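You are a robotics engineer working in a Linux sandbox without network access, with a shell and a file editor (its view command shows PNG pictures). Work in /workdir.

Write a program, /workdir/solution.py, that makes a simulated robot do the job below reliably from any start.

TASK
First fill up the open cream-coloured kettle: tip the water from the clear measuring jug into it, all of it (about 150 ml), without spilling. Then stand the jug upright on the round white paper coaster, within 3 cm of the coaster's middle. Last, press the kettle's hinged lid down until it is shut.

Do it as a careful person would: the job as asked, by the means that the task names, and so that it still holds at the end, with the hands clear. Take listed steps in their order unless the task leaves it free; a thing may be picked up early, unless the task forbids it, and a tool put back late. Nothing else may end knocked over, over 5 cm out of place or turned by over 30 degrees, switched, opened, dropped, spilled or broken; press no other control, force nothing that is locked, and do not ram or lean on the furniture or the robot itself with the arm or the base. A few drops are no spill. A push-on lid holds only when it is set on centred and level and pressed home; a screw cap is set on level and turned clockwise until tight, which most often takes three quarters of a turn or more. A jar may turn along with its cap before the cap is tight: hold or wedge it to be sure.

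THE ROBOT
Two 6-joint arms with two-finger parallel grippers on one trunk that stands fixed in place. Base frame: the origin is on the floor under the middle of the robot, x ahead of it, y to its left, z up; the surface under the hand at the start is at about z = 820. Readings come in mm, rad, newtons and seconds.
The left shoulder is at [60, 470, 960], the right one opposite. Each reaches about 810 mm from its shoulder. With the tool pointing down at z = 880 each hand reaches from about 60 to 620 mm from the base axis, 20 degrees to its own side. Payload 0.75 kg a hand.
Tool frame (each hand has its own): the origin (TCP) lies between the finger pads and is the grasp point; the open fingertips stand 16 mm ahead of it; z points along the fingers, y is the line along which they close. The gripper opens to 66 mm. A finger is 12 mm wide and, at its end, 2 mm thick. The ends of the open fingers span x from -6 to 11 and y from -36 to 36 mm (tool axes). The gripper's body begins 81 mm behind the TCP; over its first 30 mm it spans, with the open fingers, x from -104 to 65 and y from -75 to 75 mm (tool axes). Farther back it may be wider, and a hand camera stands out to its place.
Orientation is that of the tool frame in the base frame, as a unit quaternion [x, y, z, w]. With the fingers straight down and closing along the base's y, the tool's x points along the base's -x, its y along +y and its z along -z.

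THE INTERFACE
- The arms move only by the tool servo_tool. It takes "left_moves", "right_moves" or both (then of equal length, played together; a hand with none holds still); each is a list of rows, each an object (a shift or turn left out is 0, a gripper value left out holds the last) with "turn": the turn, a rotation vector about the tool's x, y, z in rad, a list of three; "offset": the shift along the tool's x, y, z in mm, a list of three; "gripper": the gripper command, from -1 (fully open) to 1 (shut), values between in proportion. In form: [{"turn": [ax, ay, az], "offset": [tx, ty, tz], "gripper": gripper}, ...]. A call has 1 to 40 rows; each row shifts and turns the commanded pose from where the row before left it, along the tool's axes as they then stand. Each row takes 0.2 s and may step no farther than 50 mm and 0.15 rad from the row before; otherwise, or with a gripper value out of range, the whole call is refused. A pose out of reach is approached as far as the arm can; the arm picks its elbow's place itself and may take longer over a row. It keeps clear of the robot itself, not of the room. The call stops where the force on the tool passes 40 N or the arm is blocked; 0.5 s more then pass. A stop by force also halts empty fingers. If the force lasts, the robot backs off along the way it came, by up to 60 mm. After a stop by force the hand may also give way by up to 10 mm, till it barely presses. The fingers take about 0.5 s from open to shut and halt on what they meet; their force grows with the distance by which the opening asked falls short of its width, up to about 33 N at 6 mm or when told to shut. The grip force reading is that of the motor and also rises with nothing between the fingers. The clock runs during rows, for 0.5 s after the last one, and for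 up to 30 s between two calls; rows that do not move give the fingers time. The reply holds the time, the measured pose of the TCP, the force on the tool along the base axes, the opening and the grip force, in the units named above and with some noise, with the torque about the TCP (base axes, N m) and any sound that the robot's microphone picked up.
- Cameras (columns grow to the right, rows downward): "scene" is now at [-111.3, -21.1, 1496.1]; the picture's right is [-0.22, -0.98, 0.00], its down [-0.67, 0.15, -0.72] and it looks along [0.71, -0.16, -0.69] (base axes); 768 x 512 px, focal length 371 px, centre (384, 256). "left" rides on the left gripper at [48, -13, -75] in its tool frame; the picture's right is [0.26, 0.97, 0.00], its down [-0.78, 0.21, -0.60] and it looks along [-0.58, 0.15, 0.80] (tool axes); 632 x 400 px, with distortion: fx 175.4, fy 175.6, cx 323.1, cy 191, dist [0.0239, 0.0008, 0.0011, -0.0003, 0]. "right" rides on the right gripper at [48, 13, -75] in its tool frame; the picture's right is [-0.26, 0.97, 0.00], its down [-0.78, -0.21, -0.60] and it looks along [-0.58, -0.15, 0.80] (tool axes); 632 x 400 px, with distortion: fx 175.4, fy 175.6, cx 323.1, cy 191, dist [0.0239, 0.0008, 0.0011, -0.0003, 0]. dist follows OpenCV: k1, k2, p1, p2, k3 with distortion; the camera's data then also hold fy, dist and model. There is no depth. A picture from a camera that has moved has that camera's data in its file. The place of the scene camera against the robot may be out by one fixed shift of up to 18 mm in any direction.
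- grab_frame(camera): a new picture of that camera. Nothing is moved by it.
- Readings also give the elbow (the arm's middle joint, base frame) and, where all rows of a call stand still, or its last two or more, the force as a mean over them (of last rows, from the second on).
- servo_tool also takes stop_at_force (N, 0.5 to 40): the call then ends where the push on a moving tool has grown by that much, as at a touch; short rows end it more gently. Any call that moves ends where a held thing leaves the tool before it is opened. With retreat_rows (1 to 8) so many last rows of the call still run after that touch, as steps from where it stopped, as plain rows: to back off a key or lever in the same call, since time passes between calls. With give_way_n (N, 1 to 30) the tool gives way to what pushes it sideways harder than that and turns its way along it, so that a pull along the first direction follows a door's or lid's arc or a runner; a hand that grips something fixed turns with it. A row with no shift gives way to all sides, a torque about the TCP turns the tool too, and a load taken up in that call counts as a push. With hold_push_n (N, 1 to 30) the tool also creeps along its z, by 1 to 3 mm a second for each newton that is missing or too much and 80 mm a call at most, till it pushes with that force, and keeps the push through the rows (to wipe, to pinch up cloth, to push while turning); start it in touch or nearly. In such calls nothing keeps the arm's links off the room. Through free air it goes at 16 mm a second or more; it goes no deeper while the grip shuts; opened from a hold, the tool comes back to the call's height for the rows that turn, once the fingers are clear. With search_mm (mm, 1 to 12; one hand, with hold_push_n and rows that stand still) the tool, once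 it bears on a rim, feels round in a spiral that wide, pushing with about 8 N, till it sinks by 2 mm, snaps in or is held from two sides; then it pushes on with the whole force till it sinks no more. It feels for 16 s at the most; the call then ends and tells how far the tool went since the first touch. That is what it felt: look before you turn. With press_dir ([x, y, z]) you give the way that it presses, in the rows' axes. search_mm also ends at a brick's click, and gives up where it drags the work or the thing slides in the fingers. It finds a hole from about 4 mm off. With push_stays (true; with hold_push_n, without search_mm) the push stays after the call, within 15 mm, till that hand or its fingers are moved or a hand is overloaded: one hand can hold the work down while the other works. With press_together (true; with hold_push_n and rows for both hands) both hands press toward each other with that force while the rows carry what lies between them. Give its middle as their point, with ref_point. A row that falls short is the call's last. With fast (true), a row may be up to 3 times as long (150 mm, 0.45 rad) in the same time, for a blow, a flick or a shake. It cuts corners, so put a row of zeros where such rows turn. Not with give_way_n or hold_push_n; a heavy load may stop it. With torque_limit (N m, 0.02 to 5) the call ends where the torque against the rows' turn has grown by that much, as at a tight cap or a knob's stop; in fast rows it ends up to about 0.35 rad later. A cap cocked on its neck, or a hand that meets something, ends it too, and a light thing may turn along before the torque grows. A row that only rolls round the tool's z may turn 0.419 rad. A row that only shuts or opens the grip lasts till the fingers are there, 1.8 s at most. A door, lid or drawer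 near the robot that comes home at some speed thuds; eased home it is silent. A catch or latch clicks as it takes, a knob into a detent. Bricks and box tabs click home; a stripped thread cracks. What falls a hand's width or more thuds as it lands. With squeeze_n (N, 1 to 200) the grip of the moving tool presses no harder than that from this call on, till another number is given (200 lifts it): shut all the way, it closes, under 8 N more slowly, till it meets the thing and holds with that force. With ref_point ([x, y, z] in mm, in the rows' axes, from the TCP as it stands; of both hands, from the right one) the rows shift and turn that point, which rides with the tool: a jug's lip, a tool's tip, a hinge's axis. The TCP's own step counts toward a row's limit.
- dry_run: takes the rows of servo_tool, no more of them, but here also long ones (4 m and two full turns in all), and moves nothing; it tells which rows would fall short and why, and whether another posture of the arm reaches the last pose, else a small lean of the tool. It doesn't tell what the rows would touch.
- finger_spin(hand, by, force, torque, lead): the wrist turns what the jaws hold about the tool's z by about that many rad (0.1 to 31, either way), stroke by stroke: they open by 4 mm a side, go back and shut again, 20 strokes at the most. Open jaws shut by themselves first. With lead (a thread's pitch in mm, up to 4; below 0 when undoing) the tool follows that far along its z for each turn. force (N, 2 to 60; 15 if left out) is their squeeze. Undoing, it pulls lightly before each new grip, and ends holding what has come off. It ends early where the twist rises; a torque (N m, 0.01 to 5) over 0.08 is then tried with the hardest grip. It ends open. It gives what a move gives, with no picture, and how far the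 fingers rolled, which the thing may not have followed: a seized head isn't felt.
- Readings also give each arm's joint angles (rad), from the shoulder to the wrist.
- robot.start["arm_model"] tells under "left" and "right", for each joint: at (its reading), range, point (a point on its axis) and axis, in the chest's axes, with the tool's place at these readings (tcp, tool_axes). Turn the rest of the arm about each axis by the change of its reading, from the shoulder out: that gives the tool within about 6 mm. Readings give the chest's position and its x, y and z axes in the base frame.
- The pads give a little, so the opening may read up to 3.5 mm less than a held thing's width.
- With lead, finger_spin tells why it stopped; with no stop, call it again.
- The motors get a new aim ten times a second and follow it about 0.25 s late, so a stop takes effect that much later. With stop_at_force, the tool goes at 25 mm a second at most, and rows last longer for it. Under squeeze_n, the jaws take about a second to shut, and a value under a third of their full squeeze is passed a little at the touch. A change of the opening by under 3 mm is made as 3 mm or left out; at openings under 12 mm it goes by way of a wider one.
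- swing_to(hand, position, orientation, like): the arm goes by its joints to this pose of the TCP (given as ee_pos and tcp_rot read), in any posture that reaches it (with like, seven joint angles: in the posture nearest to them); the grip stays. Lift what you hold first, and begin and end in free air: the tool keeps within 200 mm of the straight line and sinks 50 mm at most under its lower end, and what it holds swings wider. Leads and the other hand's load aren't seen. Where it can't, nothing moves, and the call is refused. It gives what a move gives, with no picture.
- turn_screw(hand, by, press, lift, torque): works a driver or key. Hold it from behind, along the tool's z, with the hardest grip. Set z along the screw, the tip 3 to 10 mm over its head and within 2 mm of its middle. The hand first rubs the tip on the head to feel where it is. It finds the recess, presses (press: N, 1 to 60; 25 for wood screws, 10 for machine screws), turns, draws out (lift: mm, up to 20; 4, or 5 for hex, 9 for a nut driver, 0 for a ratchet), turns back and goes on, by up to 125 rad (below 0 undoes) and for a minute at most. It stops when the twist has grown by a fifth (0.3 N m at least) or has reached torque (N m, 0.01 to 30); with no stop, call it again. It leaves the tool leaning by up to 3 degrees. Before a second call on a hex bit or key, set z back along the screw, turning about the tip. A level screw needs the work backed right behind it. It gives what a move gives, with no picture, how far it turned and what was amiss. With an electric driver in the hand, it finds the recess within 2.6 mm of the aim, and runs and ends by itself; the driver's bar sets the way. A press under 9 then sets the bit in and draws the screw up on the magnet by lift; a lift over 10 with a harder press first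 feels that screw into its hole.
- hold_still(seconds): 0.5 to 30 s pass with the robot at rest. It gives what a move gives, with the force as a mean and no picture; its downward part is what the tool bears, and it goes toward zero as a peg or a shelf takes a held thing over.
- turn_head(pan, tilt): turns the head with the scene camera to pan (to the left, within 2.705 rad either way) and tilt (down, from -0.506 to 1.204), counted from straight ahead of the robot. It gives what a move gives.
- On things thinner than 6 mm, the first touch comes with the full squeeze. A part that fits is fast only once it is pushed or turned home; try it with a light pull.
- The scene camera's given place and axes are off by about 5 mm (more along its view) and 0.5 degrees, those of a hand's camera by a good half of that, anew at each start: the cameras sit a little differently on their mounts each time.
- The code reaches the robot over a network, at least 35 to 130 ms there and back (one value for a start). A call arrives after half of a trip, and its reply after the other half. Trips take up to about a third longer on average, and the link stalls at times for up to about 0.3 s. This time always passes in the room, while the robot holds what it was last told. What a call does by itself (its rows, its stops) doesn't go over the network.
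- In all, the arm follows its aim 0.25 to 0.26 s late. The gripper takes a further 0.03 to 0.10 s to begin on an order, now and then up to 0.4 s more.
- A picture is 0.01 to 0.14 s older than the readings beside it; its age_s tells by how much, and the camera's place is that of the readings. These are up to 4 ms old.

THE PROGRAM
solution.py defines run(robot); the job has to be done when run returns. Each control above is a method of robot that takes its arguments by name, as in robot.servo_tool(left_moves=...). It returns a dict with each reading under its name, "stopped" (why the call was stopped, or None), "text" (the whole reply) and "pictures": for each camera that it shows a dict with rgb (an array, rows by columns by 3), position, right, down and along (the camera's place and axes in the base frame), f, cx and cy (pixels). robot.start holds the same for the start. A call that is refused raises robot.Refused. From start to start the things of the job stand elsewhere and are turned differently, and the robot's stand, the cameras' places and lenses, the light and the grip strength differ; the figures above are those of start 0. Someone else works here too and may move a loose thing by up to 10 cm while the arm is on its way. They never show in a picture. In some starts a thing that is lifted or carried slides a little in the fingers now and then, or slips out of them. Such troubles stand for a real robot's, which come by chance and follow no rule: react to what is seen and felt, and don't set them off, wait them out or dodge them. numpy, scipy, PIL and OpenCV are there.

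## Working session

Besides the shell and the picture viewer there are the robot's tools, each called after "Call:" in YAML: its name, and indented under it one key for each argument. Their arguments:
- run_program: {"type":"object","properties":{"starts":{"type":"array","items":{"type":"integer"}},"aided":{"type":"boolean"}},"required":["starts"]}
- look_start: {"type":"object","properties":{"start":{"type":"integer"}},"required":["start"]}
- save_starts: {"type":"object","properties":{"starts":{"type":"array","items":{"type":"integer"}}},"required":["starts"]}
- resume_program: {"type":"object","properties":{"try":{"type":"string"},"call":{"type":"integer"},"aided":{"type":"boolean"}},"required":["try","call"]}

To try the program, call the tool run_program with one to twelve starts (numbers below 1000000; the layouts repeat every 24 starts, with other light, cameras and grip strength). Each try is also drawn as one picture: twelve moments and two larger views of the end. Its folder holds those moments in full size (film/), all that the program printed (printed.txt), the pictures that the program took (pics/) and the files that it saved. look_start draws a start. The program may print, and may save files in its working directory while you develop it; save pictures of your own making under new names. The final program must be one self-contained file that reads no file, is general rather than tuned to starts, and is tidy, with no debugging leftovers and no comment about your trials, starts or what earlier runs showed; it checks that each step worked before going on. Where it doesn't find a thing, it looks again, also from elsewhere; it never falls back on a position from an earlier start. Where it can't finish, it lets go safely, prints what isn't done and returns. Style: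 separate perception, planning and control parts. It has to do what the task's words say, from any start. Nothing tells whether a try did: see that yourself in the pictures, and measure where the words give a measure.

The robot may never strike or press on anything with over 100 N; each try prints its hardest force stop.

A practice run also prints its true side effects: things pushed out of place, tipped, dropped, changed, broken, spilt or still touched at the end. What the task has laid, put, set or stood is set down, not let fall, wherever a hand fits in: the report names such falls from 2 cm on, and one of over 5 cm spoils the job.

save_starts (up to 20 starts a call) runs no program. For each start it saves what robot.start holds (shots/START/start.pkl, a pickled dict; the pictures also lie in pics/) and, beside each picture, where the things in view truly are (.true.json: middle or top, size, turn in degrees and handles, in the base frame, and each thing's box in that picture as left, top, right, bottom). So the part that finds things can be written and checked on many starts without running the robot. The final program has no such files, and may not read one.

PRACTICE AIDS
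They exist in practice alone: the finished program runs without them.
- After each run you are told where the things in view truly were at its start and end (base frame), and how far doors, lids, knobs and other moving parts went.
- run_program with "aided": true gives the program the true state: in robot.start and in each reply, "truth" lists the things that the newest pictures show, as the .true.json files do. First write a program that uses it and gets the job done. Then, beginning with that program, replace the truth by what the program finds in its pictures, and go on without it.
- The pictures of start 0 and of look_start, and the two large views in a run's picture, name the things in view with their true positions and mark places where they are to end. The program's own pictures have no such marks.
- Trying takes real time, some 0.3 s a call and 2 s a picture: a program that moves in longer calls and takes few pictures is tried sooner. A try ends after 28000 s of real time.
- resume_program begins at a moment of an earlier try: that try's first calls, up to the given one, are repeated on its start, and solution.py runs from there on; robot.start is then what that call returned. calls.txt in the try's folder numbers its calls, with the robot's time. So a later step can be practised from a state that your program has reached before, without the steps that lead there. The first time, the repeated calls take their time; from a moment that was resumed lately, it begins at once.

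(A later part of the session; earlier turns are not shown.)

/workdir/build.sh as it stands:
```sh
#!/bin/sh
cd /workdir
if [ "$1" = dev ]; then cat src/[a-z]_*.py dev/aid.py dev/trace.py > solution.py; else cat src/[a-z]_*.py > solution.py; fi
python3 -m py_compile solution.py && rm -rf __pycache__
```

```bash
cd /workdir && cat dev/aid.py dev/trace.py dev/ld.py dev/fitv.py; ls runs shots | head -80
```

```text
import pickle
class Spy:
    """Records every call, for offline work."""
    def __init__(s,robot):
        s.r=robot; s.start=robot.start; s.Refused=robot.Refused; s.log=[('start','',{},robot.start)]; s.tag=''
    def __getattr__(s,n):
        def f(**k):
            d=getattr(s.r,n)(**k); s.log.append((n,s.tag,k,d))
            if 'clock' in d:
                extra=[l for l in d['text'].split('\n') if not l.startswith(('left_','right_','chest','head','clock','left joints','right joints'))]
                if extra or d['stopped']: print('     NOTE',len(s.log)-1,d['stopped'],extra)
            return d
        return f
    def truth(s,name,fresh=False):
        for n,t,k,d in s.log[::-1]:
            for x in (d.get('truth') or []):
                if x['name']==name: return x
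            if fresh and d.get('truth'): return None
    def save(s): pickle.dump(s.log,open('log.pkl','wb'))
def true_kettle(k): return standing(*k['centre'][:2],k['yaw']*DEG+np.pi,820)@shift([31.5,0,0])
def true_jug(j,guess=None):
    c,h=np.array(j['centre']),np.array(j['handles'][0])
    if guess is None: return standing(c[0],c[1],j['yaw']*DEG+np.pi,c[2]-72.5)@shift([11.5,0,0])
    from scipy.optimize import least_squares
    def P(v): return nudged(guess,np.r_[0,0,0,v])
    def f(v):
        R=P(v)[:3,:3]
        yaw=np.arctan2(-R[1,0],-R[0,0])
        return np.r_[R@[-80,0,7.5]-(h-c),(np.arccos(R[2,2])/DEG-j['tilt'])*1.5,wrap(yaw-j['yaw']*DEG)/DEG*np.hypot(R[0,0],R[1,0])*1.5,v*3]
    J=P(least_squares(f,np.zeros(3)).x); J[:3,3]=c-J[:3,:3]@[-11.5,0,72.5]; return J
def rr(v,n=0): return np.round(np.asarray(v,float),n).tolist()


# ---- development tracing (not part of the final program)
_run=run; _S={}
def _d6(v): return rr(np.asarray(v)*[1,1,1,57.3,57.3,57.3],1)
def _wrap(cls,name,before=None,after=None):
    f=getattr(cls,name)
    def g(self,*a,**k):
        if before: before(self,*a,**k)
        r=f(self,*a,**k)
        if after: after(self,r,*a,**k)
        return r
    setattr(cls,name,g)
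def _n(): return len(_S['spy'].log)-1
def _pose(P): return None if P is None else rr(np.r_[place(P)[:2],heading(P)/DEG])
for _m in ('fill_kettle','stand_jug_on_coaster','shut_lid','reach_for_jug','take','put','touch_down','let_go','pour','put_aside','recover','carry','travel','withdraw'):
    def _b(self,*a,_m=_m,**k):
        ex=''
        if _m!='travel': _S['spy'].tag=_m
        if _m=='take': ex=a[0]+' g%s'%[i for i,g in enumerate(HANDLE_GRIPS+RIM_GRIPS) if g is a[1]]
        if _m=='put': ex=_pose(a[0])
        if _m=='pour': ex=(rr(wrap(a[0].azimuth-heading(self.world.kettle))/DEG),rr(a[0].lip),rr(a[0].margin))
        if _m=='travel':
            if self.rig.miss(a[0],a[1])<25: return
            ex=(a[0],rr(place(a[1])),rr(a[1][:3,2],2))
        print(f'[{_n()} t{self.rig.state["clock"]}] {_m}',ex)
    if hasattr(Job,_m): _wrap(Job,_m,_b)
def _af(self,r,hand,path,*a,**k):
    goal=np.reshape(path,(-1,4,4))[-1]
    print(f'      {_n()} follow {hand} err',_d6(gap_between(goal,self.tool(hand))),'lag',rr(self.lag(hand)[:3]),'F',rr(self.force(hand)),'w',self.width(hand))
_wrap(Rig,'follow',None,_af)
def _ap(self,r,hand,aims,*a,**k):
    if len(aims)<=4 and _S['spy'].tag in('touch_down','shut_lid','let_go','take'): print(f'      {_n()} play {hand} z {place(self.tool(hand))[2]:.1f} lag',rr(self.lag(hand)[:3]),'F',rr(self.force(hand)),'w',self.width(hand))
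_wrap(Rig,'play',None,_ap)
_locate=locate
def locate(views,looks,pose,pivot,doubt,solids=()):
    f=_locate(views,looks,pose,pivot,doubt,solids); p=inverse(pose)@shift(pivot)
    _S.setdefault('fits',[]).append((_n(),[v.pose for v in views],'jug' if looks is JUG_LOOKS else 'kettle',pose,f.pose,f.quality))
    print(f'      {_n()} locate {"jug" if looks is JUG_LOOKS else "kettle"} x{len(views)} q{f.quality:.2f}',_d6(gap_between(pose@p,f.pose@p)))
    return f
def _truth(self,*a,**k):
    spy=_S['spy']; j=spy.truth('measuring jug')
    if j is None or self.holder is None: return
    Jb=self.held_jug(); Jt=true_jug(j,Jb); Kt=true_kettle(spy.truth('kettle')); K=self.world.kettle
    if spy.tag in('pour','carry','travel') and lean(Jb)>0.5:
        lb,lt=(apply(inverse(k)@J,JUG_LIP[None])[0] for k,J in((K,Jb),(Kt,Jt)))
        print('        TRUE lip',rr(lt),'believed',rr(lb),'tip',rr(lean(Jt)/DEG),rr(lean(Jb)/DEG))
    else: print('        TRUE jug-belief',_d6(gap_between(Jb,Jt)),'z',rr(place(Jt)[2]-820,1),'tilt',rr(lean(Jt)/DEG))
_wrap(Job,'watch_held_jug',None,_truth)
def _cg(self,r):
    print('        grip',_d6(untwist(self.grip.pose)*[1,1,1,0,0,0])[:3],'w',self.rig.width(self.holder)); _truth(self)
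_wrap(Job,'check_grip',None,_cg)
def _up(self,r,*a,**k):
    spy=_S['spy']; out=''
    if spy.truth('kettle'):
        c=spy.truth('right coaster'); out=('TRUE',_pose(true_kettle(spy.truth('kettle'))),_pose(true_jug(spy.truth('measuring jug'))),c and rr(c['top'][:2]))
    print(f'    {_n()} world K',_pose(self.kettle),'J',_pose(self.jug),'C',_pose(self.coaster),'CHANGED' if r else '',*out)
_wrap(World,'update',None,_up)
def run(robot):
    _S['spy']=spy=Spy(robot)
    try: _run(spy)
    finally:
        spy.save(); pickle.dump(_S.get('fits'),open('fits.pkl','wb'))
import sys,glob,time;sys.path.insert(0,'/workdir/dev')
exec(''.join(open(f).read() for f in sorted(glob.glob('/workdir/src/[a-c]_*.py'))))
try: exec(''.join(open(f).read() for f in sorted(glob.glob('/workdir/src/[d-y]_*.py'))))
except Exception as e: print('LATER PARTS',repr(e))
exec(open('/workdir/dev/aid.py').read())
import vis,pickle,json
def layout(s):
    T={}
    for k in (s%24,s%24+24):
        if k<40: T.update(vis.load(k)[1])
    J=true_jug(T['measuring jug']);K=true_kettle(T['kettle'])
    c=T.get('right coaster',{}).get('top',[600,250,820])
    return J,K,np.array(c),T
def draw(view,pic,items,R=None,Z=3,label=''):
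    im=(255*(pic['rgb'][:,:,::-1]/255.)**0.75).astype(np.uint8)
    pts=[np.transpose(view.pixels(m.points,p)) for m,p in items]
    if R:
        c=np.concatenate(pts);c=np.round((c.min(0)+c.max(0))/2)-R
        im=cv2.warpAffine(im,np.array([[Z,0,-c[0]*Z],[0,Z,-c[1]*Z]],float),(int(2*R*Z),int(2*R*Z)),flags=cv2.INTER_CUBIC)
    else:
        c=np.zeros(2);im=cv2.warpAffine(im,np.array([[Z,0,0],[0,Z,0]],float),(int(im.shape[1]*Z),int(im.shape[0]*Z)),flags=cv2.INTER_CUBIC)
    for P in pts:
        for u in np.clip((P-c)*Z,-9999,9999): cv2.circle(im,(int(u[0]*8),int(u[1]*8)),8,(0,0,255),-1,cv2.LINE_AA,3)
    cv2.putText(im,label,(4,16),0,0.5,(0,255,255),1)
    return im
def frames(run):
    """(index, tag, camera, picture, truth dict, latest readings)"""
    L=pickle.load(open(glob.glob(f'/workdir/runs/{run}*/log.pkl')[0],'rb'));T={}
    for i,(n,t,k,d) in enumerate(L):
        if 'left_ee_pos' in d: st=d
        T=dict(T);T.update({x['name']:x for x in d.get('truth') or []})
        for c,p in (d.get('pictures') or {}).items(): yield i,t,c,p,T,st
def tool_of(st,h):
    T=shift(st[h+'_ee_pos']);T[:3,:3]=Rotation.from_quat(st[h+'_tcp_rot']).as_matrix();return T
from ld import *
# fitv.py out cols zoom run:idx[,idx] ...
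out,cols,Z=sys.argv[1],int(sys.argv[2]),float(sys.argv[3]);ims=[]
for spec in sys.argv[4:]:
    run,idx=spec.split(':');D=glob.glob(f'/workdir/runs/{run}')[0]
    L=pickle.load(open(D+'/log.pkl','rb'));F=pickle.load(open(D+'/fits.pkl','rb'))
    for n,poses,what,p0,p1,q in F:
        if str(n) not in idx.split(','): continue
        pics=[(c,p) for x in L[:n+1] for c,p in (x[3].get('pictures') or {}).items()][-3:]
        for pose in poses:
            c,p=min(pics[::-1],key=lambda cp:round(norm(np.array(cp[1]['position'])-place(pose))/60))
            v=View(p);v.pose=pose;looks=JUG_LOOKS if what=='jug' else kettle_looks(LID_OPEN)
            im=draw(v,p,[(Match(v,looks,p1),p1)],R=100 if c=='scene' else None,Z=Z*2 if c=='scene' else Z,label=f'{run} {n} {c} {what} q{q:.2f}')
            im=cv2.copyMakeBorder(im,0,0,0,max(0,int(632*Z)-im.shape[1]),0);ims.append(im[:int(400*Z),:int(632*Z)])
cv2.imwrite(out,vis.mont(ims,cols))
runs:
003_start0
004_start2
005_start2
006_start2
007_start0
007_start12
007_start14
007_start4
008_start4
009_start2
010_start2
010_start4

shots:
0
1
10
11
12
13
14
15
16
17
18
19
2
20
21
22
23
24
25
26
27
28
29
3
30
31
32
33
34
35
36
37
38
39
4
5
6
7
8
9
```

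```bash
cd /workdir && ./build.sh dev && df -h /workdir | tail -1 && du -sh runs
```

```text
/dev/vda        252G  2.3G   79G   3% /
626M	runs
```

Call:
run_program:
  starts: [0,1,3,5,8,9,12,14]
  aided: true

```text
start 0: the program ran to its end; ended at 158 s after 94 calls; force stops 0; side effects: none; picture: runs/011_start0/film.png
truly, at the start (base frame, mm): measuring jug middle [370.0, 144.0, 892.0], turned -90.0 degrees; kettle middle [475.0, -147.0, 918.0], turned 11.0 degrees; right coaster top [661.0, 212.0, 820.0], turned -172.0 degrees; kettle lid middle [496.0, -143.0, 1076.0], turned to 81.8 degrees (shut 0.0, open 82.0); cleaning cloth middle [447.0, 348.0, 823.0], its own corners [[337.0, 463.0, 823.0], [331.0, 245.0, 823.0], [551.0, 238.0, 823.0], [557.0, 456.0, 823.0]], 100% lying open; mirror cloth middle [447.0, 608.0, 823.0], its own corners [[337.0, 723.0, 823.0], [330.0, 506.0, 823.0], [550.0, 498.0, 823.0], [557.0, 715.0, 823.0]], 100% lying open; mug middle [630.0, 440.0, 867.0], turned -20.0 degrees
truly, at the end (base frame, mm): measuring jug middle [657.0, 197.0, 893.0], turned -91.0 degrees; kettle middle [475.0, -147.0, 918.0], turned 11.0 degrees; right coaster top [661.0, 212.0, 820.0], turned -172.0 degrees; kettle lid middle [447.0, -152.0, 1019.0], turned to -0.0 degrees (shut 0.0, open 82.0); cleaning cloth middle [447.0, 348.0, 823.0], its own corners [[337.0, 463.0, 823.0], [331.0, 245.0, 823.0], [551.0, 238.0, 823.0], [557.0, 456.0, 823.0]], 100% lying open; mirror cloth middle [447.0, 608.0, 823.0], its own corners [[337.0, 723.0, 823.0], [330.0, 506.0, 823.0], [550.0, 498.0, 823.0], [557.0, 715.0, 823.0]], 100% lying open; mug middle [630.0, 440.0, 867.0], turned -20.0 degrees
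truly, parts that move: kettle lid turns from 0 (shut) to 82 (open) degrees: 81.8 at the start, -0 to 81.8 on the way, -0 at the end; make-up mirror arm turns from 0 (shut) to 60 (open) degrees: 60 at the start, 60 to 60 on the way, 60 at the end; top linen drawer slides from 0 (shut) to 360 (open) mm: 0 at the start, 0 to 0 on the way, 0 at the end; make-up mirror turns from 0 (shut) to 35 (open) degrees: -0 at the start, -0 to -0 on the way, -0 at the end; kettle switch turns from 0 (shut) to 14 (open) degrees: 0 at the start, 0 to 0 on the way, 0 at the end; small spray bottle trigger turns from 0 (shut) to 20 (open) degrees: -0 at the start, -0 to -0 on the way, -0 at the end; hair dryer switch slides from 0 (shut) to 16 (open) mm: -0 at the start, -0 to -0 on the way, -0 at the end
play left z 924.1 lag [-1.0, -1.0, 1.0] F [-8.0, 7.0, 6.0] w 6.3
      78 play left z 923.2 lag [-1.0, -0.0, -5.0] F [-11.0, 9.0, 8.0] w 6.3
[78 t123.8] let_go 
      79 play left z 919.3 lag [-0.0, -1.0, -1.0] F [-4.0, 4.0, 5.0] w 30.4
[79 t125.4] withdraw 
      80 follow left err [2.2, -0.3, 7.8, -0.6, -0.5, 0.5] lag [-2.0, -1.0, 25.0] F [17.0, -15.0, -7.0] w 30.4
[80 t127.8] travel ('left', [300.0, 470.0, 1158.0], [-0.01, 0.0, -1.0])
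      81 follow left err [-2.5, -0.9, 0.8, -0.1, -0.7, 0.5] lag [2.0, 1.0, -0.0] F [-10.0, -2.0, -13.0] w 66.1
[81 t133.3] stand_jug_on_coaster 
    82 world K [437.0, -151.0, -169.0] J [654.0, 220.0, 91.0] C [652.0, 217.0, 0.0]  TRUE [444.0, -153.0, -169.0] [657.0, 208.0, 89.0] [661.0, 212.0]
Done: stand the jug on the coaster
[82 t133.3] shut_lid 
[82 t133.3] travel ('right', [414.0, -237.0, 1180.0], [0.08, 0.31, -0.95])
      83 follow right err [-0.9, 0.5, 2.1, -0.3, -0.1, -0.2] lag [0.0, -1.0, -0.0] F [-15.0, -7.0, -15.0] w 66.1
    84 world K [437.0, -151.0, -169.0] J [653.0, 220.0, 92.0] C [652.0, 217.0, 0.0]  TRUE [444.0, -153.0, -169.0] [657.0, 208.0, 89.0] [661.0, 212.0]
      85 locate kettle x1 q0.64 [11.2, 2.8, 1.1, -0.1, -0.7, -0.7]
[85 t138.3] travel ('right', [532.0, -171.0, 1151.0], [0.15, 0.55, -0.82])
     NOTE 86 None ['right hand out of reach, approached as far as the arm can: row 10 (row 10: the arm is stretched; short by 4.0 mm and 0.0 rad)']
      86 follow right err [-2.7, 0.6, 0.8, -0.5, 0.7, -0.2] lag [0.0, 0.0, 0.0] F [-11.0, -4.0, -3.0] w 0.0
    87 world K [436.0, -151.0, -169.0] J [653.0, 220.0, 92.0] C [652.0, 217.0, 0.0]  TRUE [444.0, -153.0, -169.0] [657.0, 208.0, 89.0] [661.0, 212.0]
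      88 follow right err [-0.3, -0.6, 4.8, 0.2, -1.0, 0.2] lag [-6.0, -2.0, 19.0] F [29.0, 13.0, 13.0] w 0.0
      89 follow right err [1.2, -0.7, 4.6, 0.1, -0.6, -0.3] lag [-6.0, -1.0, 13.0] F [18.0, 7.0, 6.0] w 0.0
      90 follow right err [-0.5, 0.6, 1.7, 0.3, -0.4, 0.2] lag [-5.0, -1.0, 11.0] F [16.0, 5.0, 4.0] w 0.0
      91 play right z 1045.7 lag [-4.0, -1.0, 7.0] F [17.0, 8.0, 7.0] w 0.0
     NOTE 92 None ['heard: click']
      92 play right z 1042.7 lag [-3.0, -1.0, 5.0] F [10.0, 5.0, 4.0] w 0.0
      93 follow right err [-2.2, -1.0, 1.1, 0.2, -1.1, 0.2] lag [2.0, 1.0, 1.0] F [-15.0, -6.0, -9.0] w 0.0
[93 t154.3] travel ('right', [300.0, -470.0, 1159.0], [-0.01, 0.0, -1.0])
      94 follow right err [0.3, -0.8, -2.1, 0.6, -1.4, 0.5] lag [-4.0, 1.0, 6.0] F [13.0, 1.0, 8.0] w 65.8
Done: shut the lid

start 1: the program ran to its end; ended at 171 s after 99 calls; force stops 0; side effects: none; picture: runs/011_start1/film.png
truly, at the start (base frame, mm): measuring jug middle [467.0, 21.0, 892.0], turned -90.0 degrees; kettle middle [489.0, -226.0, 918.0], turned 104.0 degrees; right coaster top [716.0, 202.0, 820.0], turned -161.0 degrees; kettle lid middle [483.0, -205.0, 1076.0], turned to 81.8 degrees (shut 0.0, open 82.0); mirror cloth middle [447.0, 558.0, 823.0], its own corners [[337.0, 673.0, 823.0], [330.0, 456.0, 823.0], [550.0, 448.0, 823.0], [557.0, 665.0, 823.0]], 100% lying open; cleaning cloth middle [447.0, 298.0, 823.0], its own corners [[337.0, 413.0, 823.0], [331.0, 195.0, 823.0], [551.0, 188.0, 823.0], [557.0, 406.0, 823.0]], 100% lying open; mug middle [630.0, 390.0, 867.0], turned -20.0 degrees
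truly, at the end (base frame, mm): measuring jug middle [714.0, 185.0, 893.0], turned -100.0 degrees; kettle middle [489.0, -226.0, 918.0], turned 104.0 degrees; right coaster top [716.0, 202.0, 820.0], turned -161.0 degrees; kettle lid middle [496.0, -253.0, 1019.0], turned to -0.0 degrees (shut 0.0, open 82.0); mirror cloth middle [447.0, 558.0, 823.0], its own corners [[337.0, 673.0, 823.0], [330.0, 456.0, 823.0], [550.0, 448.0, 823.0], [557.0, 665.0, 823.0]], 100% lying open; cleaning cloth middle [447.0, 298.0, 823.0], its own corners [[337.0, 413.0, 823.0], [331.0, 195.0, 823.0], [551.0, 188.0, 823.0], [557.0, 406.0, 823.0]], 100% lying open; mug middle [630.0, 390.0, 867.0], turned -20.0 degrees
truly, parts that move: kettle lid turns from 0 (shut) to 82 (open) degrees: 81.8 at the start, -0 to 81.8 on the way, -0 at the end; kettle switch turns from 0 (shut) to 14 (open) degrees: 0 at the start, 0 to 0 on the way, 0 at the end; make-up mirror arm turns from 0 (shut) to 60 (open) degrees: 60 at the start, 60 to 60 on the way, 60 at the end; make-up mirror turns from 0 (shut) to 35 (open) degrees: -0 at the start, -0 to -0 on the way, -0 at the end; small spray bottle trigger turns from 0 (shut) to 20 (open) degrees: -0 at the start, -0 to -0 on the way, -0 at the end; top linen drawer slides from 0 (shut) to 360 (open) mm: 0 at the start, 0 to 0 on the way, 0 at the end; hair dryer switch slides from 0 (shut) to 16 (open) mm: -0 at the start, -0 to -0 on the way, -0 at the end
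ay left z 922.6 lag [-1.0, -0.0, -1.0] F [-4.0, 2.0, 7.0] w 6.2
      81 play left z 921.6 lag [-1.0, 1.0, -6.0] F [-18.0, 12.0, 11.0] w 6.2
[81 t135.3] let_go 
      82 play left z 921.9 lag [-1.0, 2.0, -6.0] F [-2.0, 1.0, 1.0] w 29.9
[82 t137.7] withdraw 
      83 follow left err [2.4, 2.5, 4.5, -0.6, -0.5, 0.6] lag [-2.0, -1.0, 30.0] F [19.0, -14.0, -8.0] w 29.9
[83 t140.0] travel ('left', [300.0, 470.0, 1158.0], [-0.01, 0.0, -1.0])
      84 follow left err [-1.8, 0.5, -2.1, 0.3, 0.2, 0.1] lag [-2.0, -0.0, 6.0] F [2.0, -1.0, -9.0] w 66.0
[84 t146.0] stand_jug_on_coaster 
    85 world K [501.0, -260.0, -76.0] J [723.0, 203.0, 82.0] C [719.0, 203.0, 0.0]  TRUE [497.0, -257.0, -76.0] [716.0, 196.0, 80.0] [716.0, 202.0]
Done: stand the jug on the coaster
[85 t146.0] shut_lid 
[85 t146.0] travel ('right', [402.0, -286.0, 1166.0], [0.12, 0.03, -0.99])
      86 follow right err [-3.2, -0.8, 2.1, -0.5, -0.4, 0.3] lag [2.0, 0.0, -1.0] F [-14.0, -7.0, -14.0] w 65.5
    87 world K [501.0, -259.0, -76.0] J [722.0, 203.0, 83.0] C [719.0, 203.0, 0.0]  TRUE [497.0, -257.0, -76.0] [716.0, 196.0, 80.0] [716.0, 202.0]
      88 locate kettle x1 q0.63 [8.3, 1.4, -9.6, -1.1, 0.8, -5.8]
[88 t150.0] travel ('right', [446.0, -177.0, 1153.0], [0.18, 0.1, -0.98])
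      89 follow right err [-1.3, -1.8, 2.3, -0.3, -0.5, -0.4] lag [1.0, 1.0, 0.0] F [-20.0, -16.0, -18.0] w 0.0
    90 world K [501.0, -260.0, -76.0] J [723.0, 203.0, 83.0] C [719.0, 203.0, 0.0]  TRUE [497.0, -257.0, -76.0] [716.0, 196.0, 80.0] [716.0, 202.0]
      91 follow right err [-1.6, 1.8, 5.7, 0.5, -0.4, 0.6] lag [-3.0, -5.0, 15.0] F [21.0, 17.0, 13.0] w 0.0
      92 follow right err [0.2, -0.9, 2.4, 0.3, 0.1, -0.4] lag [-2.0, -2.0, 12.0] F [19.0, 9.0, 6.0] w 0.0
      93 follow right err [-0.3, 1.1, 6.5, 0.6, -0.7, 0.2] lag [-2.0, -3.0, 8.0] F [16.0, 8.0, 7.0] w 0.0
      94 play right z 1053.7 lag [-2.0, -3.0, 3.0] F [15.0, 9.0, 10.0] w 0.0
      95 play right z 1053.1 lag [-1.0, -3.0, -1.0] F [13.0, 8.0, 14.0] w 0.0
      96 play right z 1052.7 lag [-1.0, -2.0, -6.0] F [12.0, 6.0, 16.0] w 0.0
     NOTE 97 None ['heard: click']
      97 play right z 1050.1 lag [-0.0, -2.0, -8.0] F [12.0, 7.0, 17.0] w 0.0
      98 follow right err [-2.2, -0.9, 1.6, -0.3, -0.2, 0.0] lag [2.0, 1.0, 1.0] F [-18.0, -8.0, -13.0] w 0.0
[98 t167.9] travel ('right', [301.0, -470.0, 1158.0], [-0.01, -0.0, -1.0])
      99 follow right err [0.2, -2.2, 3.8, -0.2, -0.9, 0.0] lag [-4.0, 2.0, 1.0] F [12.0, 1.0, 7.0] w 65.8
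Done: shut the lid

start 3: the program ran to its end; ended at 133 s after 71 calls; force stops 0; side effects: none; picture: runs/011_start3/film.png
truly, at the start (base frame, mm): measuring jug middle [337.0, 170.0, 892.0], turned -90.0 degrees; kettle middle [377.0, -73.0, 918.0], turned -72.0 degrees; right coaster top [585.0, 259.0, 820.0], turned 146.0 degrees; kettle lid middle [384.0, -93.0, 1076.0], turned to 81.8 degrees (shut 0.0, open 82.0); cleaning cloth middle [347.0, 398.0, 823.0], its own corners [[237.0, 513.0, 823.0], [231.0, 295.0, 823.0], [451.0, 288.0, 823.0], [457.0, 506.0, 823.0]], 100% lying open; mug middle [530.0, 490.0, 867.0], turned -20.0 degrees; mirror cloth middle [347.0, 658.0, 823.0], its own corners [[237.0, 773.0, 823.0], [230.0, 556.0, 823.0], [450.0, 548.0, 823.0], [457.0, 765.0, 823.0]], 100% lying open; spent reed middle [650.0, -452.0, 917.0], turned -90.0 degrees
truly, at the end (base frame, mm): measuring jug middle [570.0, 255.0, 893.0], turned 180.0 degrees; kettle middle [377.0, -73.0, 918.0], turned -72.0 degrees; right coaster top [584.0, 258.0, 820.0], turned 147.0 degrees; kettle lid middle [384.0, -93.0, 1076.0], turned to 81.8 degrees (shut 0.0, open 82.0); kettle switch middle [292.0, -125.0, 842.0], turned to 0.0 degrees (shut 0.0, open 14.0); cleaning cloth middle [347.0, 398.0, 823.0], its own corners [[237.0, 513.0, 823.0], [231.0, 295.0, 823.0], [451.0, 288.0, 823.0], [457.0, 506.0, 823.0]], 100% lying open; mug middle [530.0, 490.0, 867.0], turned -20.0 degrees; mirror cloth middle [347.0, 658.0, 823.0], its own corners [[237.0, 773.0, 823.0], [230.0, 556.0, 823.0], [450.0, 548.0, 823.0], [457.0, 765.0, 823.0]], 100% lying open; hair dryer middle [636.0, -255.0, 857.0], turned -90.0 degrees
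truly, parts that move: kettle lid turns from 0 (shut) to 82 (open) degrees: 81.8 at the start, 81.8 to 81.8 on the way, 81.8 at the end; kettle switch turns from 0 (shut) to 14 (open) degrees: 0 at the start, 0 to 0 on the way, 0 at the end; top linen drawer slides from 0 (shut) to 360 (open) mm: 0 at the start, 0 to 0 on the way, 0 at the end; small spray bottle trigger turns from 0 (shut) to 20 (open) degrees: -0 at the start, -0 to -0 on the way, -0 at the end; make-up mirror turns from 0 (shut) to 35 (open) degrees: -0 at the start, -0 to -0 on the way, -0 at the end
[57 t101.0] travel ('right', [345.0, -149.0, 1164.0], [0.24, 0.21, -0.95])
      58 follow right err [-1.9, -1.6, 0.0, -0.7, -0.4, -0.1] lag [-2.0, -4.0, 14.0] F [-2.0, -1.0, -8.0] w 66.1
    59 world K [358.0, -40.0, 108.0] J [579.0, 258.0, -1.0] C [577.0, 260.0, 0.0] CHANGED TRUE [367.0, -43.0, 108.0] [582.0, 255.0, -0.0] [584.0, 258.0]
[59 t106.3] shut_lid 
[59 t106.3] travel ('right', [266.0, -51.0, 1091.0], [0.46, 0.1, -0.88])
      60 follow right err [0.8, -2.3, 3.5, 0.2, -0.5, -0.0] lag [-1.0, 2.0, -1.0] F [1.0, 4.0, 8.0] w 66.1
    61 world K [359.0, -42.0, 0.0] J [579.0, 258.0, -1.0] C [577.0, 260.0, 0.0] CHANGED TRUE [367.0, -43.0, 108.0] [582.0, 255.0, -0.0] [584.0, 258.0]
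[61 t110.6] shut_lid 
[61 t110.6] travel ('right', [345.0, -149.0, 1164.0], [0.24, 0.21, -0.95])
      62 follow right err [-1.9, 0.1, 3.1, -0.1, -1.0, 0.1] lag [1.0, -1.0, -1.0] F [-0.0, 1.0, 5.0] w 66.1
    63 world K [358.0, -40.0, 108.0] J [579.0, 258.0, -1.0] C [577.0, 260.0, 0.0] CHANGED TRUE [367.0, -43.0, 108.0] [582.0, 255.0, -0.0] [584.0, 258.0]
[63 t115.7] shut_lid 
[63 t115.7] travel ('right', [266.0, -51.0, 1091.0], [0.46, 0.1, -0.88])
      64 follow right err [0.2, -0.7, 3.9, 0.2, -0.3, -0.0] lag [-0.0, 0.0, -2.0] F [0.0, 1.0, 7.0] w 66.1
    65 world K [359.0, -42.0, 0.0] J [579.0, 258.0, -1.0] C [577.0, 260.0, 0.0] CHANGED TRUE [367.0, -43.0, 108.0] [582.0, 255.0, -0.0] [584.0, 258.0]
[65 t120.0] shut_lid 
[65 t120.0] travel ('right', [345.0, -149.0, 1164.0], [0.24, 0.21, -0.95])
      66 follow right err [-1.8, 0.6, 3.8, -0.2, -0.9, 0.1] lag [1.0, -1.0, -2.0] F [0.0, 2.0, 7.0] w 66.1
    67 world K [358.0, -40.0, 108.0] J [579.0, 258.0, -1.0] C [577.0, 260.0, 0.0] CHANGED TRUE [367.0, -43.0, 108.0] [582.0, 255.0, -0.0] [584.0, 258.0]
[67 t124.6] shut_lid 
[67 t124.6] travel ('right', [266.0, -51.0, 1091.0], [0.46, 0.1, -0.88])
      68 follow right err [1.0, -1.5, 3.0, -0.1, -0.6, -0.0] lag [-1.0, 1.0, -1.0] F [1.0, 3.0, 6.0] w 66.1
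    69 world K [359.0, -42.0, -0.0] J [579.0, 258.0, -1.0] C [577.0, 260.0, 0.0] CHANGED TRUE [367.0, -43.0, 108.0] [582.0, 255.0, -0.0] [584.0, 258.0]
[69 t128.3] shut_lid 
[69 t128.3] travel ('right', [345.0, -149.0, 1164.0], [0.24, 0.21, -0.95])
      70 follow right err [-2.5, -1.3, 1.9, -0.3, -0.8, -0.1] lag [2.0, 1.0, -0.0] F [-1.0, -2.0, 3.0] w 66.1
    71 world K [358.0, -40.0, 108.0] J [579.0, 258.0, -1.0] C [577.0, 260.0, 0.0] CHANGED TRUE [367.0, -43.0, 108.0] [582.0, 255.0, -0.0] [584.0, 258.0]
Not done: shut the lid

start 5: the program ran to its end; ended at 134 s after 70 calls; force stops 0; side effects: none; picture: runs/011_start5/film.png
truly, at the start (base frame, mm): measuring jug middle [379.0, 81.0, 892.0], turned -90.0 degrees; kettle middle [390.0, -161.0, 918.0], turned -64.0 degrees; right coaster top [596.0, 175.0, 820.0], turned 179.0 degrees; kettle lid middle [400.0, -180.0, 1076.0], turned to 81.8 degrees (shut 0.0, open 82.0); mirror cloth middle [397.0, 558.0, 823.0], its own corners [[287.0, 673.0, 823.0], [280.0, 456.0, 823.0], [500.0, 448.0, 823.0], [507.0, 665.0, 823.0]], 100% lying open; cleaning cloth middle [397.0, 298.0, 823.0], its own corners [[287.0, 413.0, 823.0], [281.0, 195.0, 823.0], [501.0, 188.0, 823.0], [507.0, 406.0, 823.0]], 100% lying open; kettle switch middle [314.0, -225.0, 842.0], turned to 0.0 degrees (shut 0.0, open 14.0); mug middle [580.0, 390.0, 867.0], turned -20.0 degrees
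truly, at the end (base frame, mm): measuring jug middle [587.0, 168.0, 893.0], turned -173.0 degrees; kettle middle [390.0, -161.0, 918.0], turned -64.0 degrees; right coaster top [596.0, 175.0, 820.0], turned 179.0 degrees; kettle lid middle [378.0, -136.0, 1019.0], turned to -0.0 degrees (shut 0.0, open 82.0); mirror cloth middle [397.0, 558.0, 823.0], its own corners [[287.0, 673.0, 823.0], [280.0, 456.0, 823.0], [500.0, 448.0, 823.0], [507.0, 665.0, 823.0]], 100% lying open; cleaning cloth middle [397.0, 298.0, 823.0], its own corners [[287.0, 413.0, 823.0], [281.0, 195.0, 823.0], [501.0, 188.0, 823.0], [507.0, 406.0, 823.0]], 100% lying open; kettle switch middle [314.0, -225.0, 842.0], turned to 0.0 degrees (shut 0.0, open 14.0); mug middle [580.0, 390.0, 867.0], turned -20.0 degrees
truly, parts that move: kettle lid turns from 0 (shut) to 82 (open) degrees: 81.8 at the start, -0 to 82 on the way, -0 at the end; kettle switch turns from 0 (shut) to 14 (open) degrees: 0 at the start, 0 to 0 on the way, 0 at the end; top linen drawer slides from 0 (shut) to 360 (open) mm: 0 at the start, 0 to 0 on the way, 0 at the end; small spray bottle trigger turns from 0 (shut) to 20 (open) degrees: -0 at the start, -0 to -0 on the way, -0 at the end; make-up mirror arm turns from 0 (shut) to 60 (open) degrees: 60 at the start, 60 to 60 on the way, 60 at the end; make-up mirror turns from 0 (shut) to 35 (open) degrees: -0 at the start, -0 to -0 on the way, -0 at the end; hair dryer switch slides from 0 (shut) to 16 (open) mm: -0 at the start, -0 to -0 on the way, -0 at the end
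 left err [0.9, -0.4, 0.6, 0.1, -0.4, -0.3] lag [-3.0, -2.0, -0.0] F [3.0, -1.0, 4.0] w 1.6
[52 t91.4] touch_down 
      53 follow left err [-1.5, -0.1, 4.1, -0.3, -0.7, -0.1] lag [-2.0, -1.0, -4.0] F [-3.0, 2.0, 8.0] w 1.6
      54 play left z 922.7 lag [-1.0, -1.0, -9.0] F [-8.0, 3.0, 10.0] w 1.6
[54 t94.4] let_go 
      55 play left z 915.5 lag [-1.0, -1.0, -2.0] F [-2.0, 2.0, 4.0] w 29.6
[55 t95.9] withdraw 
      56 follow left err [1.1, -1.7, 3.7, -0.1, -0.3, -0.1] lag [-1.0, 0.0, 17.0] F [16.0, -4.0, -10.0] w 29.6
[56 t98.3] travel ('left', [300.0, 470.0, 1158.0], [-0.01, 0.0, -1.0])
      57 follow left err [-1.0, 0.3, -1.8, -0.1, 0.3, -0.2] lag [-3.0, -0.0, 6.0] F [1.0, -0.0, -9.0] w 65.5
[57 t103.7] stand_jug_on_coaster 
    58 world K [390.0, -127.0, 116.0] J [623.0, 181.0, 6.0] C [614.0, 183.0, 0.0]  TRUE [376.0, -133.0, 116.0] [598.0, 169.0, 7.0] [596.0, 175.0]
Done: stand the jug on the coaster
[58 t103.7] shut_lid 
[58 t103.7] travel ('right', [478.0, -280.0, 978.0], [-0.43, 0.74, -0.52])
      59 follow right err [-0.1, -1.4, 0.9, -0.6, -0.0, -0.2] lag [-0.0, 1.0, 1.0] F [-23.0, -2.0, -2.0] w 65.9
    60 world K [390.0, -128.0, 116.0] J [623.0, 181.0, 7.0] C [614.0, 183.0, 0.0]  TRUE [376.0, -133.0, 116.0] [598.0, 169.0, 7.0] [596.0, 175.0]
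      61 locate kettle x1 q0.62 [-13.2, -2.9, -2.0, 0.8, 0.4, -2.3]
[61 t110.3] travel ('right', [406.0, -228.0, 1153.0], [-0.1, 0.18, -0.98])
      62 follow right err [-1.1, -1.1, 0.9, -0.2, -0.1, 0.0] lag [0.0, 1.0, 1.0] F [-19.0, -11.0, -17.0] w 0.0
    63 world K [390.0, -128.0, 116.0] J [623.0, 182.0, 7.0] C [614.0, 183.0, 0.0]  TRUE [376.0, -133.0, 116.0] [598.0, 169.0, 7.0] [596.0, 175.0]
      64 follow right err [0.8, 1.0, 3.2, -0.1, -0.3, -0.0] lag [-4.0, -3.0, 10.0] F [20.0, 10.0, 12.0] w 0.0
      65 follow right err [1.1, -0.8, 1.1, 0.2, -0.5, 0.1] lag [-1.0, 1.0, -3.0] F [4.0, 2.0, 8.0] w 0.0
      66 follow right err [0.5, -1.1, 2.0, -0.2, 0.0, 0.1] lag [-2.0, 2.0, -5.0] F [8.0, 6.0, 16.0] w 0.0
      67 play right z 1048.9 lag [-2.0, 2.0, -10.0] F [10.0, 8.0, 22.0] w 0.0
     NOTE 68 None ['heard: click']
      68 play right z 1046.7 lag [-1.0, 2.0, -13.0] F [9.0, 5.0, 24.0] w 0.0
      69 follow right err [-0.5, -1.5, -0.2, -0.4, -0.1, 0.0] lag [0.0, 1.0, 2.0] F [-15.0, -16.0, -16.0] w 0.0
[69 t128.8] travel ('right', [300.0, -470.0, 1158.0], [-0.01, 0.0, -1.0])
      70 follow right err [1.1, 0.9, 3.0, 0.1, -0.7, 0.7] lag [-5.0, -1.0, 1.0] F [13.0, 0.0, 10.0] w 65.9
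Done: shut the lid

start 8: the program ran to its end; ended at 167 s after 92 calls; force stops 0; side effects: none; picture: runs/011_start8/film.png
truly, at the start (base frame, mm): measuring jug middle [329.0, 121.0, 892.0], turned -90.0 degrees; kettle middle [447.0, -123.0, 918.0], turned -105.0 degrees; right coaster top [542.0, 169.0, 820.0], turned -179.0 degrees; kettle lid middle [441.0, -144.0, 1076.0], turned to 81.8 degrees (shut 0.0, open 82.0); cleaning cloth middle [397.0, 348.0, 823.0], its own corners [[287.0, 463.0, 823.0], [281.0, 245.0, 823.0], [501.0, 238.0, 823.0], [507.0, 456.0, 823.0]], 100% lying open; mirror cloth middle [397.0, 608.0, 823.0], its own corners [[287.0, 723.0, 823.0], [280.0, 506.0, 823.0], [500.0, 498.0, 823.0], [507.0, 715.0, 823.0]], 100% lying open; mug middle [580.0, 440.0, 867.0], turned -20.0 degrees
truly, at the end (base frame, mm): measuring jug middle [539.0, 182.0, 893.0], turned 86.0 degrees; kettle middle [447.0, -123.0, 918.0], turned -105.0 degrees; kettle lid middle [455.0, -96.0, 1019.0], turned to -0.0 degrees (shut 0.0, open 82.0); cleaning cloth middle [397.0, 348.0, 823.0], its own corners [[287.0, 463.0, 823.0], [281.0, 245.0, 823.0], [501.0, 238.0, 823.0], [507.0, 456.0, 823.0]], 100% lying open; mirror cloth middle [397.0, 608.0, 823.0], its own corners [[287.0, 723.0, 823.0], [280.0, 506.0, 823.0], [500.0, 498.0, 823.0], [507.0, 715.0, 823.0]], 100% lying open; mug middle [580.0, 440.0, 867.0], turned -20.0 degrees
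truly, parts that move: kettle lid turns from 0 (shut) to 82 (open) degrees: 81.8 at the start, -0 to 81.8 on the way, -0 at the end; kettle switch turns from 0 (shut) to 14 (open) degrees: 0 at the start, 0 to 0 on the way, 0 at the end; make-up mirror arm turns from 0 (shut) to 60 (open) degrees: 60 at the start, 60 to 60 on the way, 60 at the end; make-up mirror turns from 0 (shut) to 35 (open) degrees: -0 at the start, -0 to -0 on the way, -0 at the end; top linen drawer slides from 0 (shut) to 360 (open) mm: 0 at the start, 0 to 0 on the way, 0 at the end; small spray bottle trigger turns from 0 (shut) to 20 (open) degrees: -0 at the start, -0 to -0 on the way, -0 at the end
      TRUE jug-belief [-13.3, -3.6, -3.8, -0.9, -0.7, -4.8] z 55.8 tilt 2.0
      75 follow left err [1.4, -0.3, 0.3, -0.1, 0.4, 0.1] lag [-1.0, 1.0, -3.0] F [0.0, -2.0, 4.0] w 8.1
[75 t129.6] touch_down 
      76 follow left err [0.2, 1.2, 0.8, -0.1, -0.2, -0.1] lag [-2.0, 0.0, -3.0] F [-2.0, 0.0, 7.0] w 8.1
      77 play left z 915.7 lag [-3.0, -1.0, -7.0] F [1.0, 1.0, 7.0] w 8.1
[77 t132.5] let_go 
      78 play left z 913.0 lag [-2.0, -0.0, -5.0] F [1.0, -1.0, 6.0] w 30.0
[78 t134.0] withdraw 
      79 follow left err [1.6, 0.8, 3.3, -0.8, -0.5, 0.1] lag [-3.0, -2.0, 13.0] F [11.0, -6.0, -8.0] w 30.0
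[79 t136.4] travel ('left', [300.0, 470.0, 1159.0], [-0.01, 0.0, -1.0])
      80 follow left err [1.0, 0.1, -1.2, 0.1, 0.2, -0.1] lag [-5.0, -0.0, 6.0] F [3.0, -2.0, -8.0] w 66.0
[80 t141.8] stand_jug_on_coaster 
    81 world K [465.0, -90.0, 74.0] J [554.0, 174.0, -92.0] C [554.0, 171.0, 0.0]  TRUE [455.0, -93.0, 75.0] [538.0, 171.0, -94.0] [542.0, 169.0]
Done: stand the jug on the coaster
[81 t141.8] shut_lid 
[81 t141.8] travel ('right', [510.0, -260.0, 978.0], [-0.22, 0.82, -0.52])
      82 follow right err [0.8, -0.4, 1.6, -0.5, 0.2, 0.2] lag [-1.0, 0.0, 1.0] F [-14.0, -3.0, -0.0] w 66.0
    83 world K [464.0, -90.0, 74.0] J [554.0, 174.0, -92.0] C [554.0, 171.0, 0.0]  TRUE [455.0, -93.0, 75.0] [538.0, 171.0, -94.0] [542.0, 169.0]
      84 locate kettle x1 q0.64 [-9.4, -9.6, -5.6, -2.3, -0.9, 5.9]
[84 t147.5] travel ('right', [410.0, -179.0, 1152.0], [0.0, 0.42, -0.91])
      85 follow right err [-2.3, -1.5, 1.0, -0.4, 0.0, -0.0] lag [-3.0, -2.0, 13.0] F [0.0, -1.0, -7.0] w 0.0
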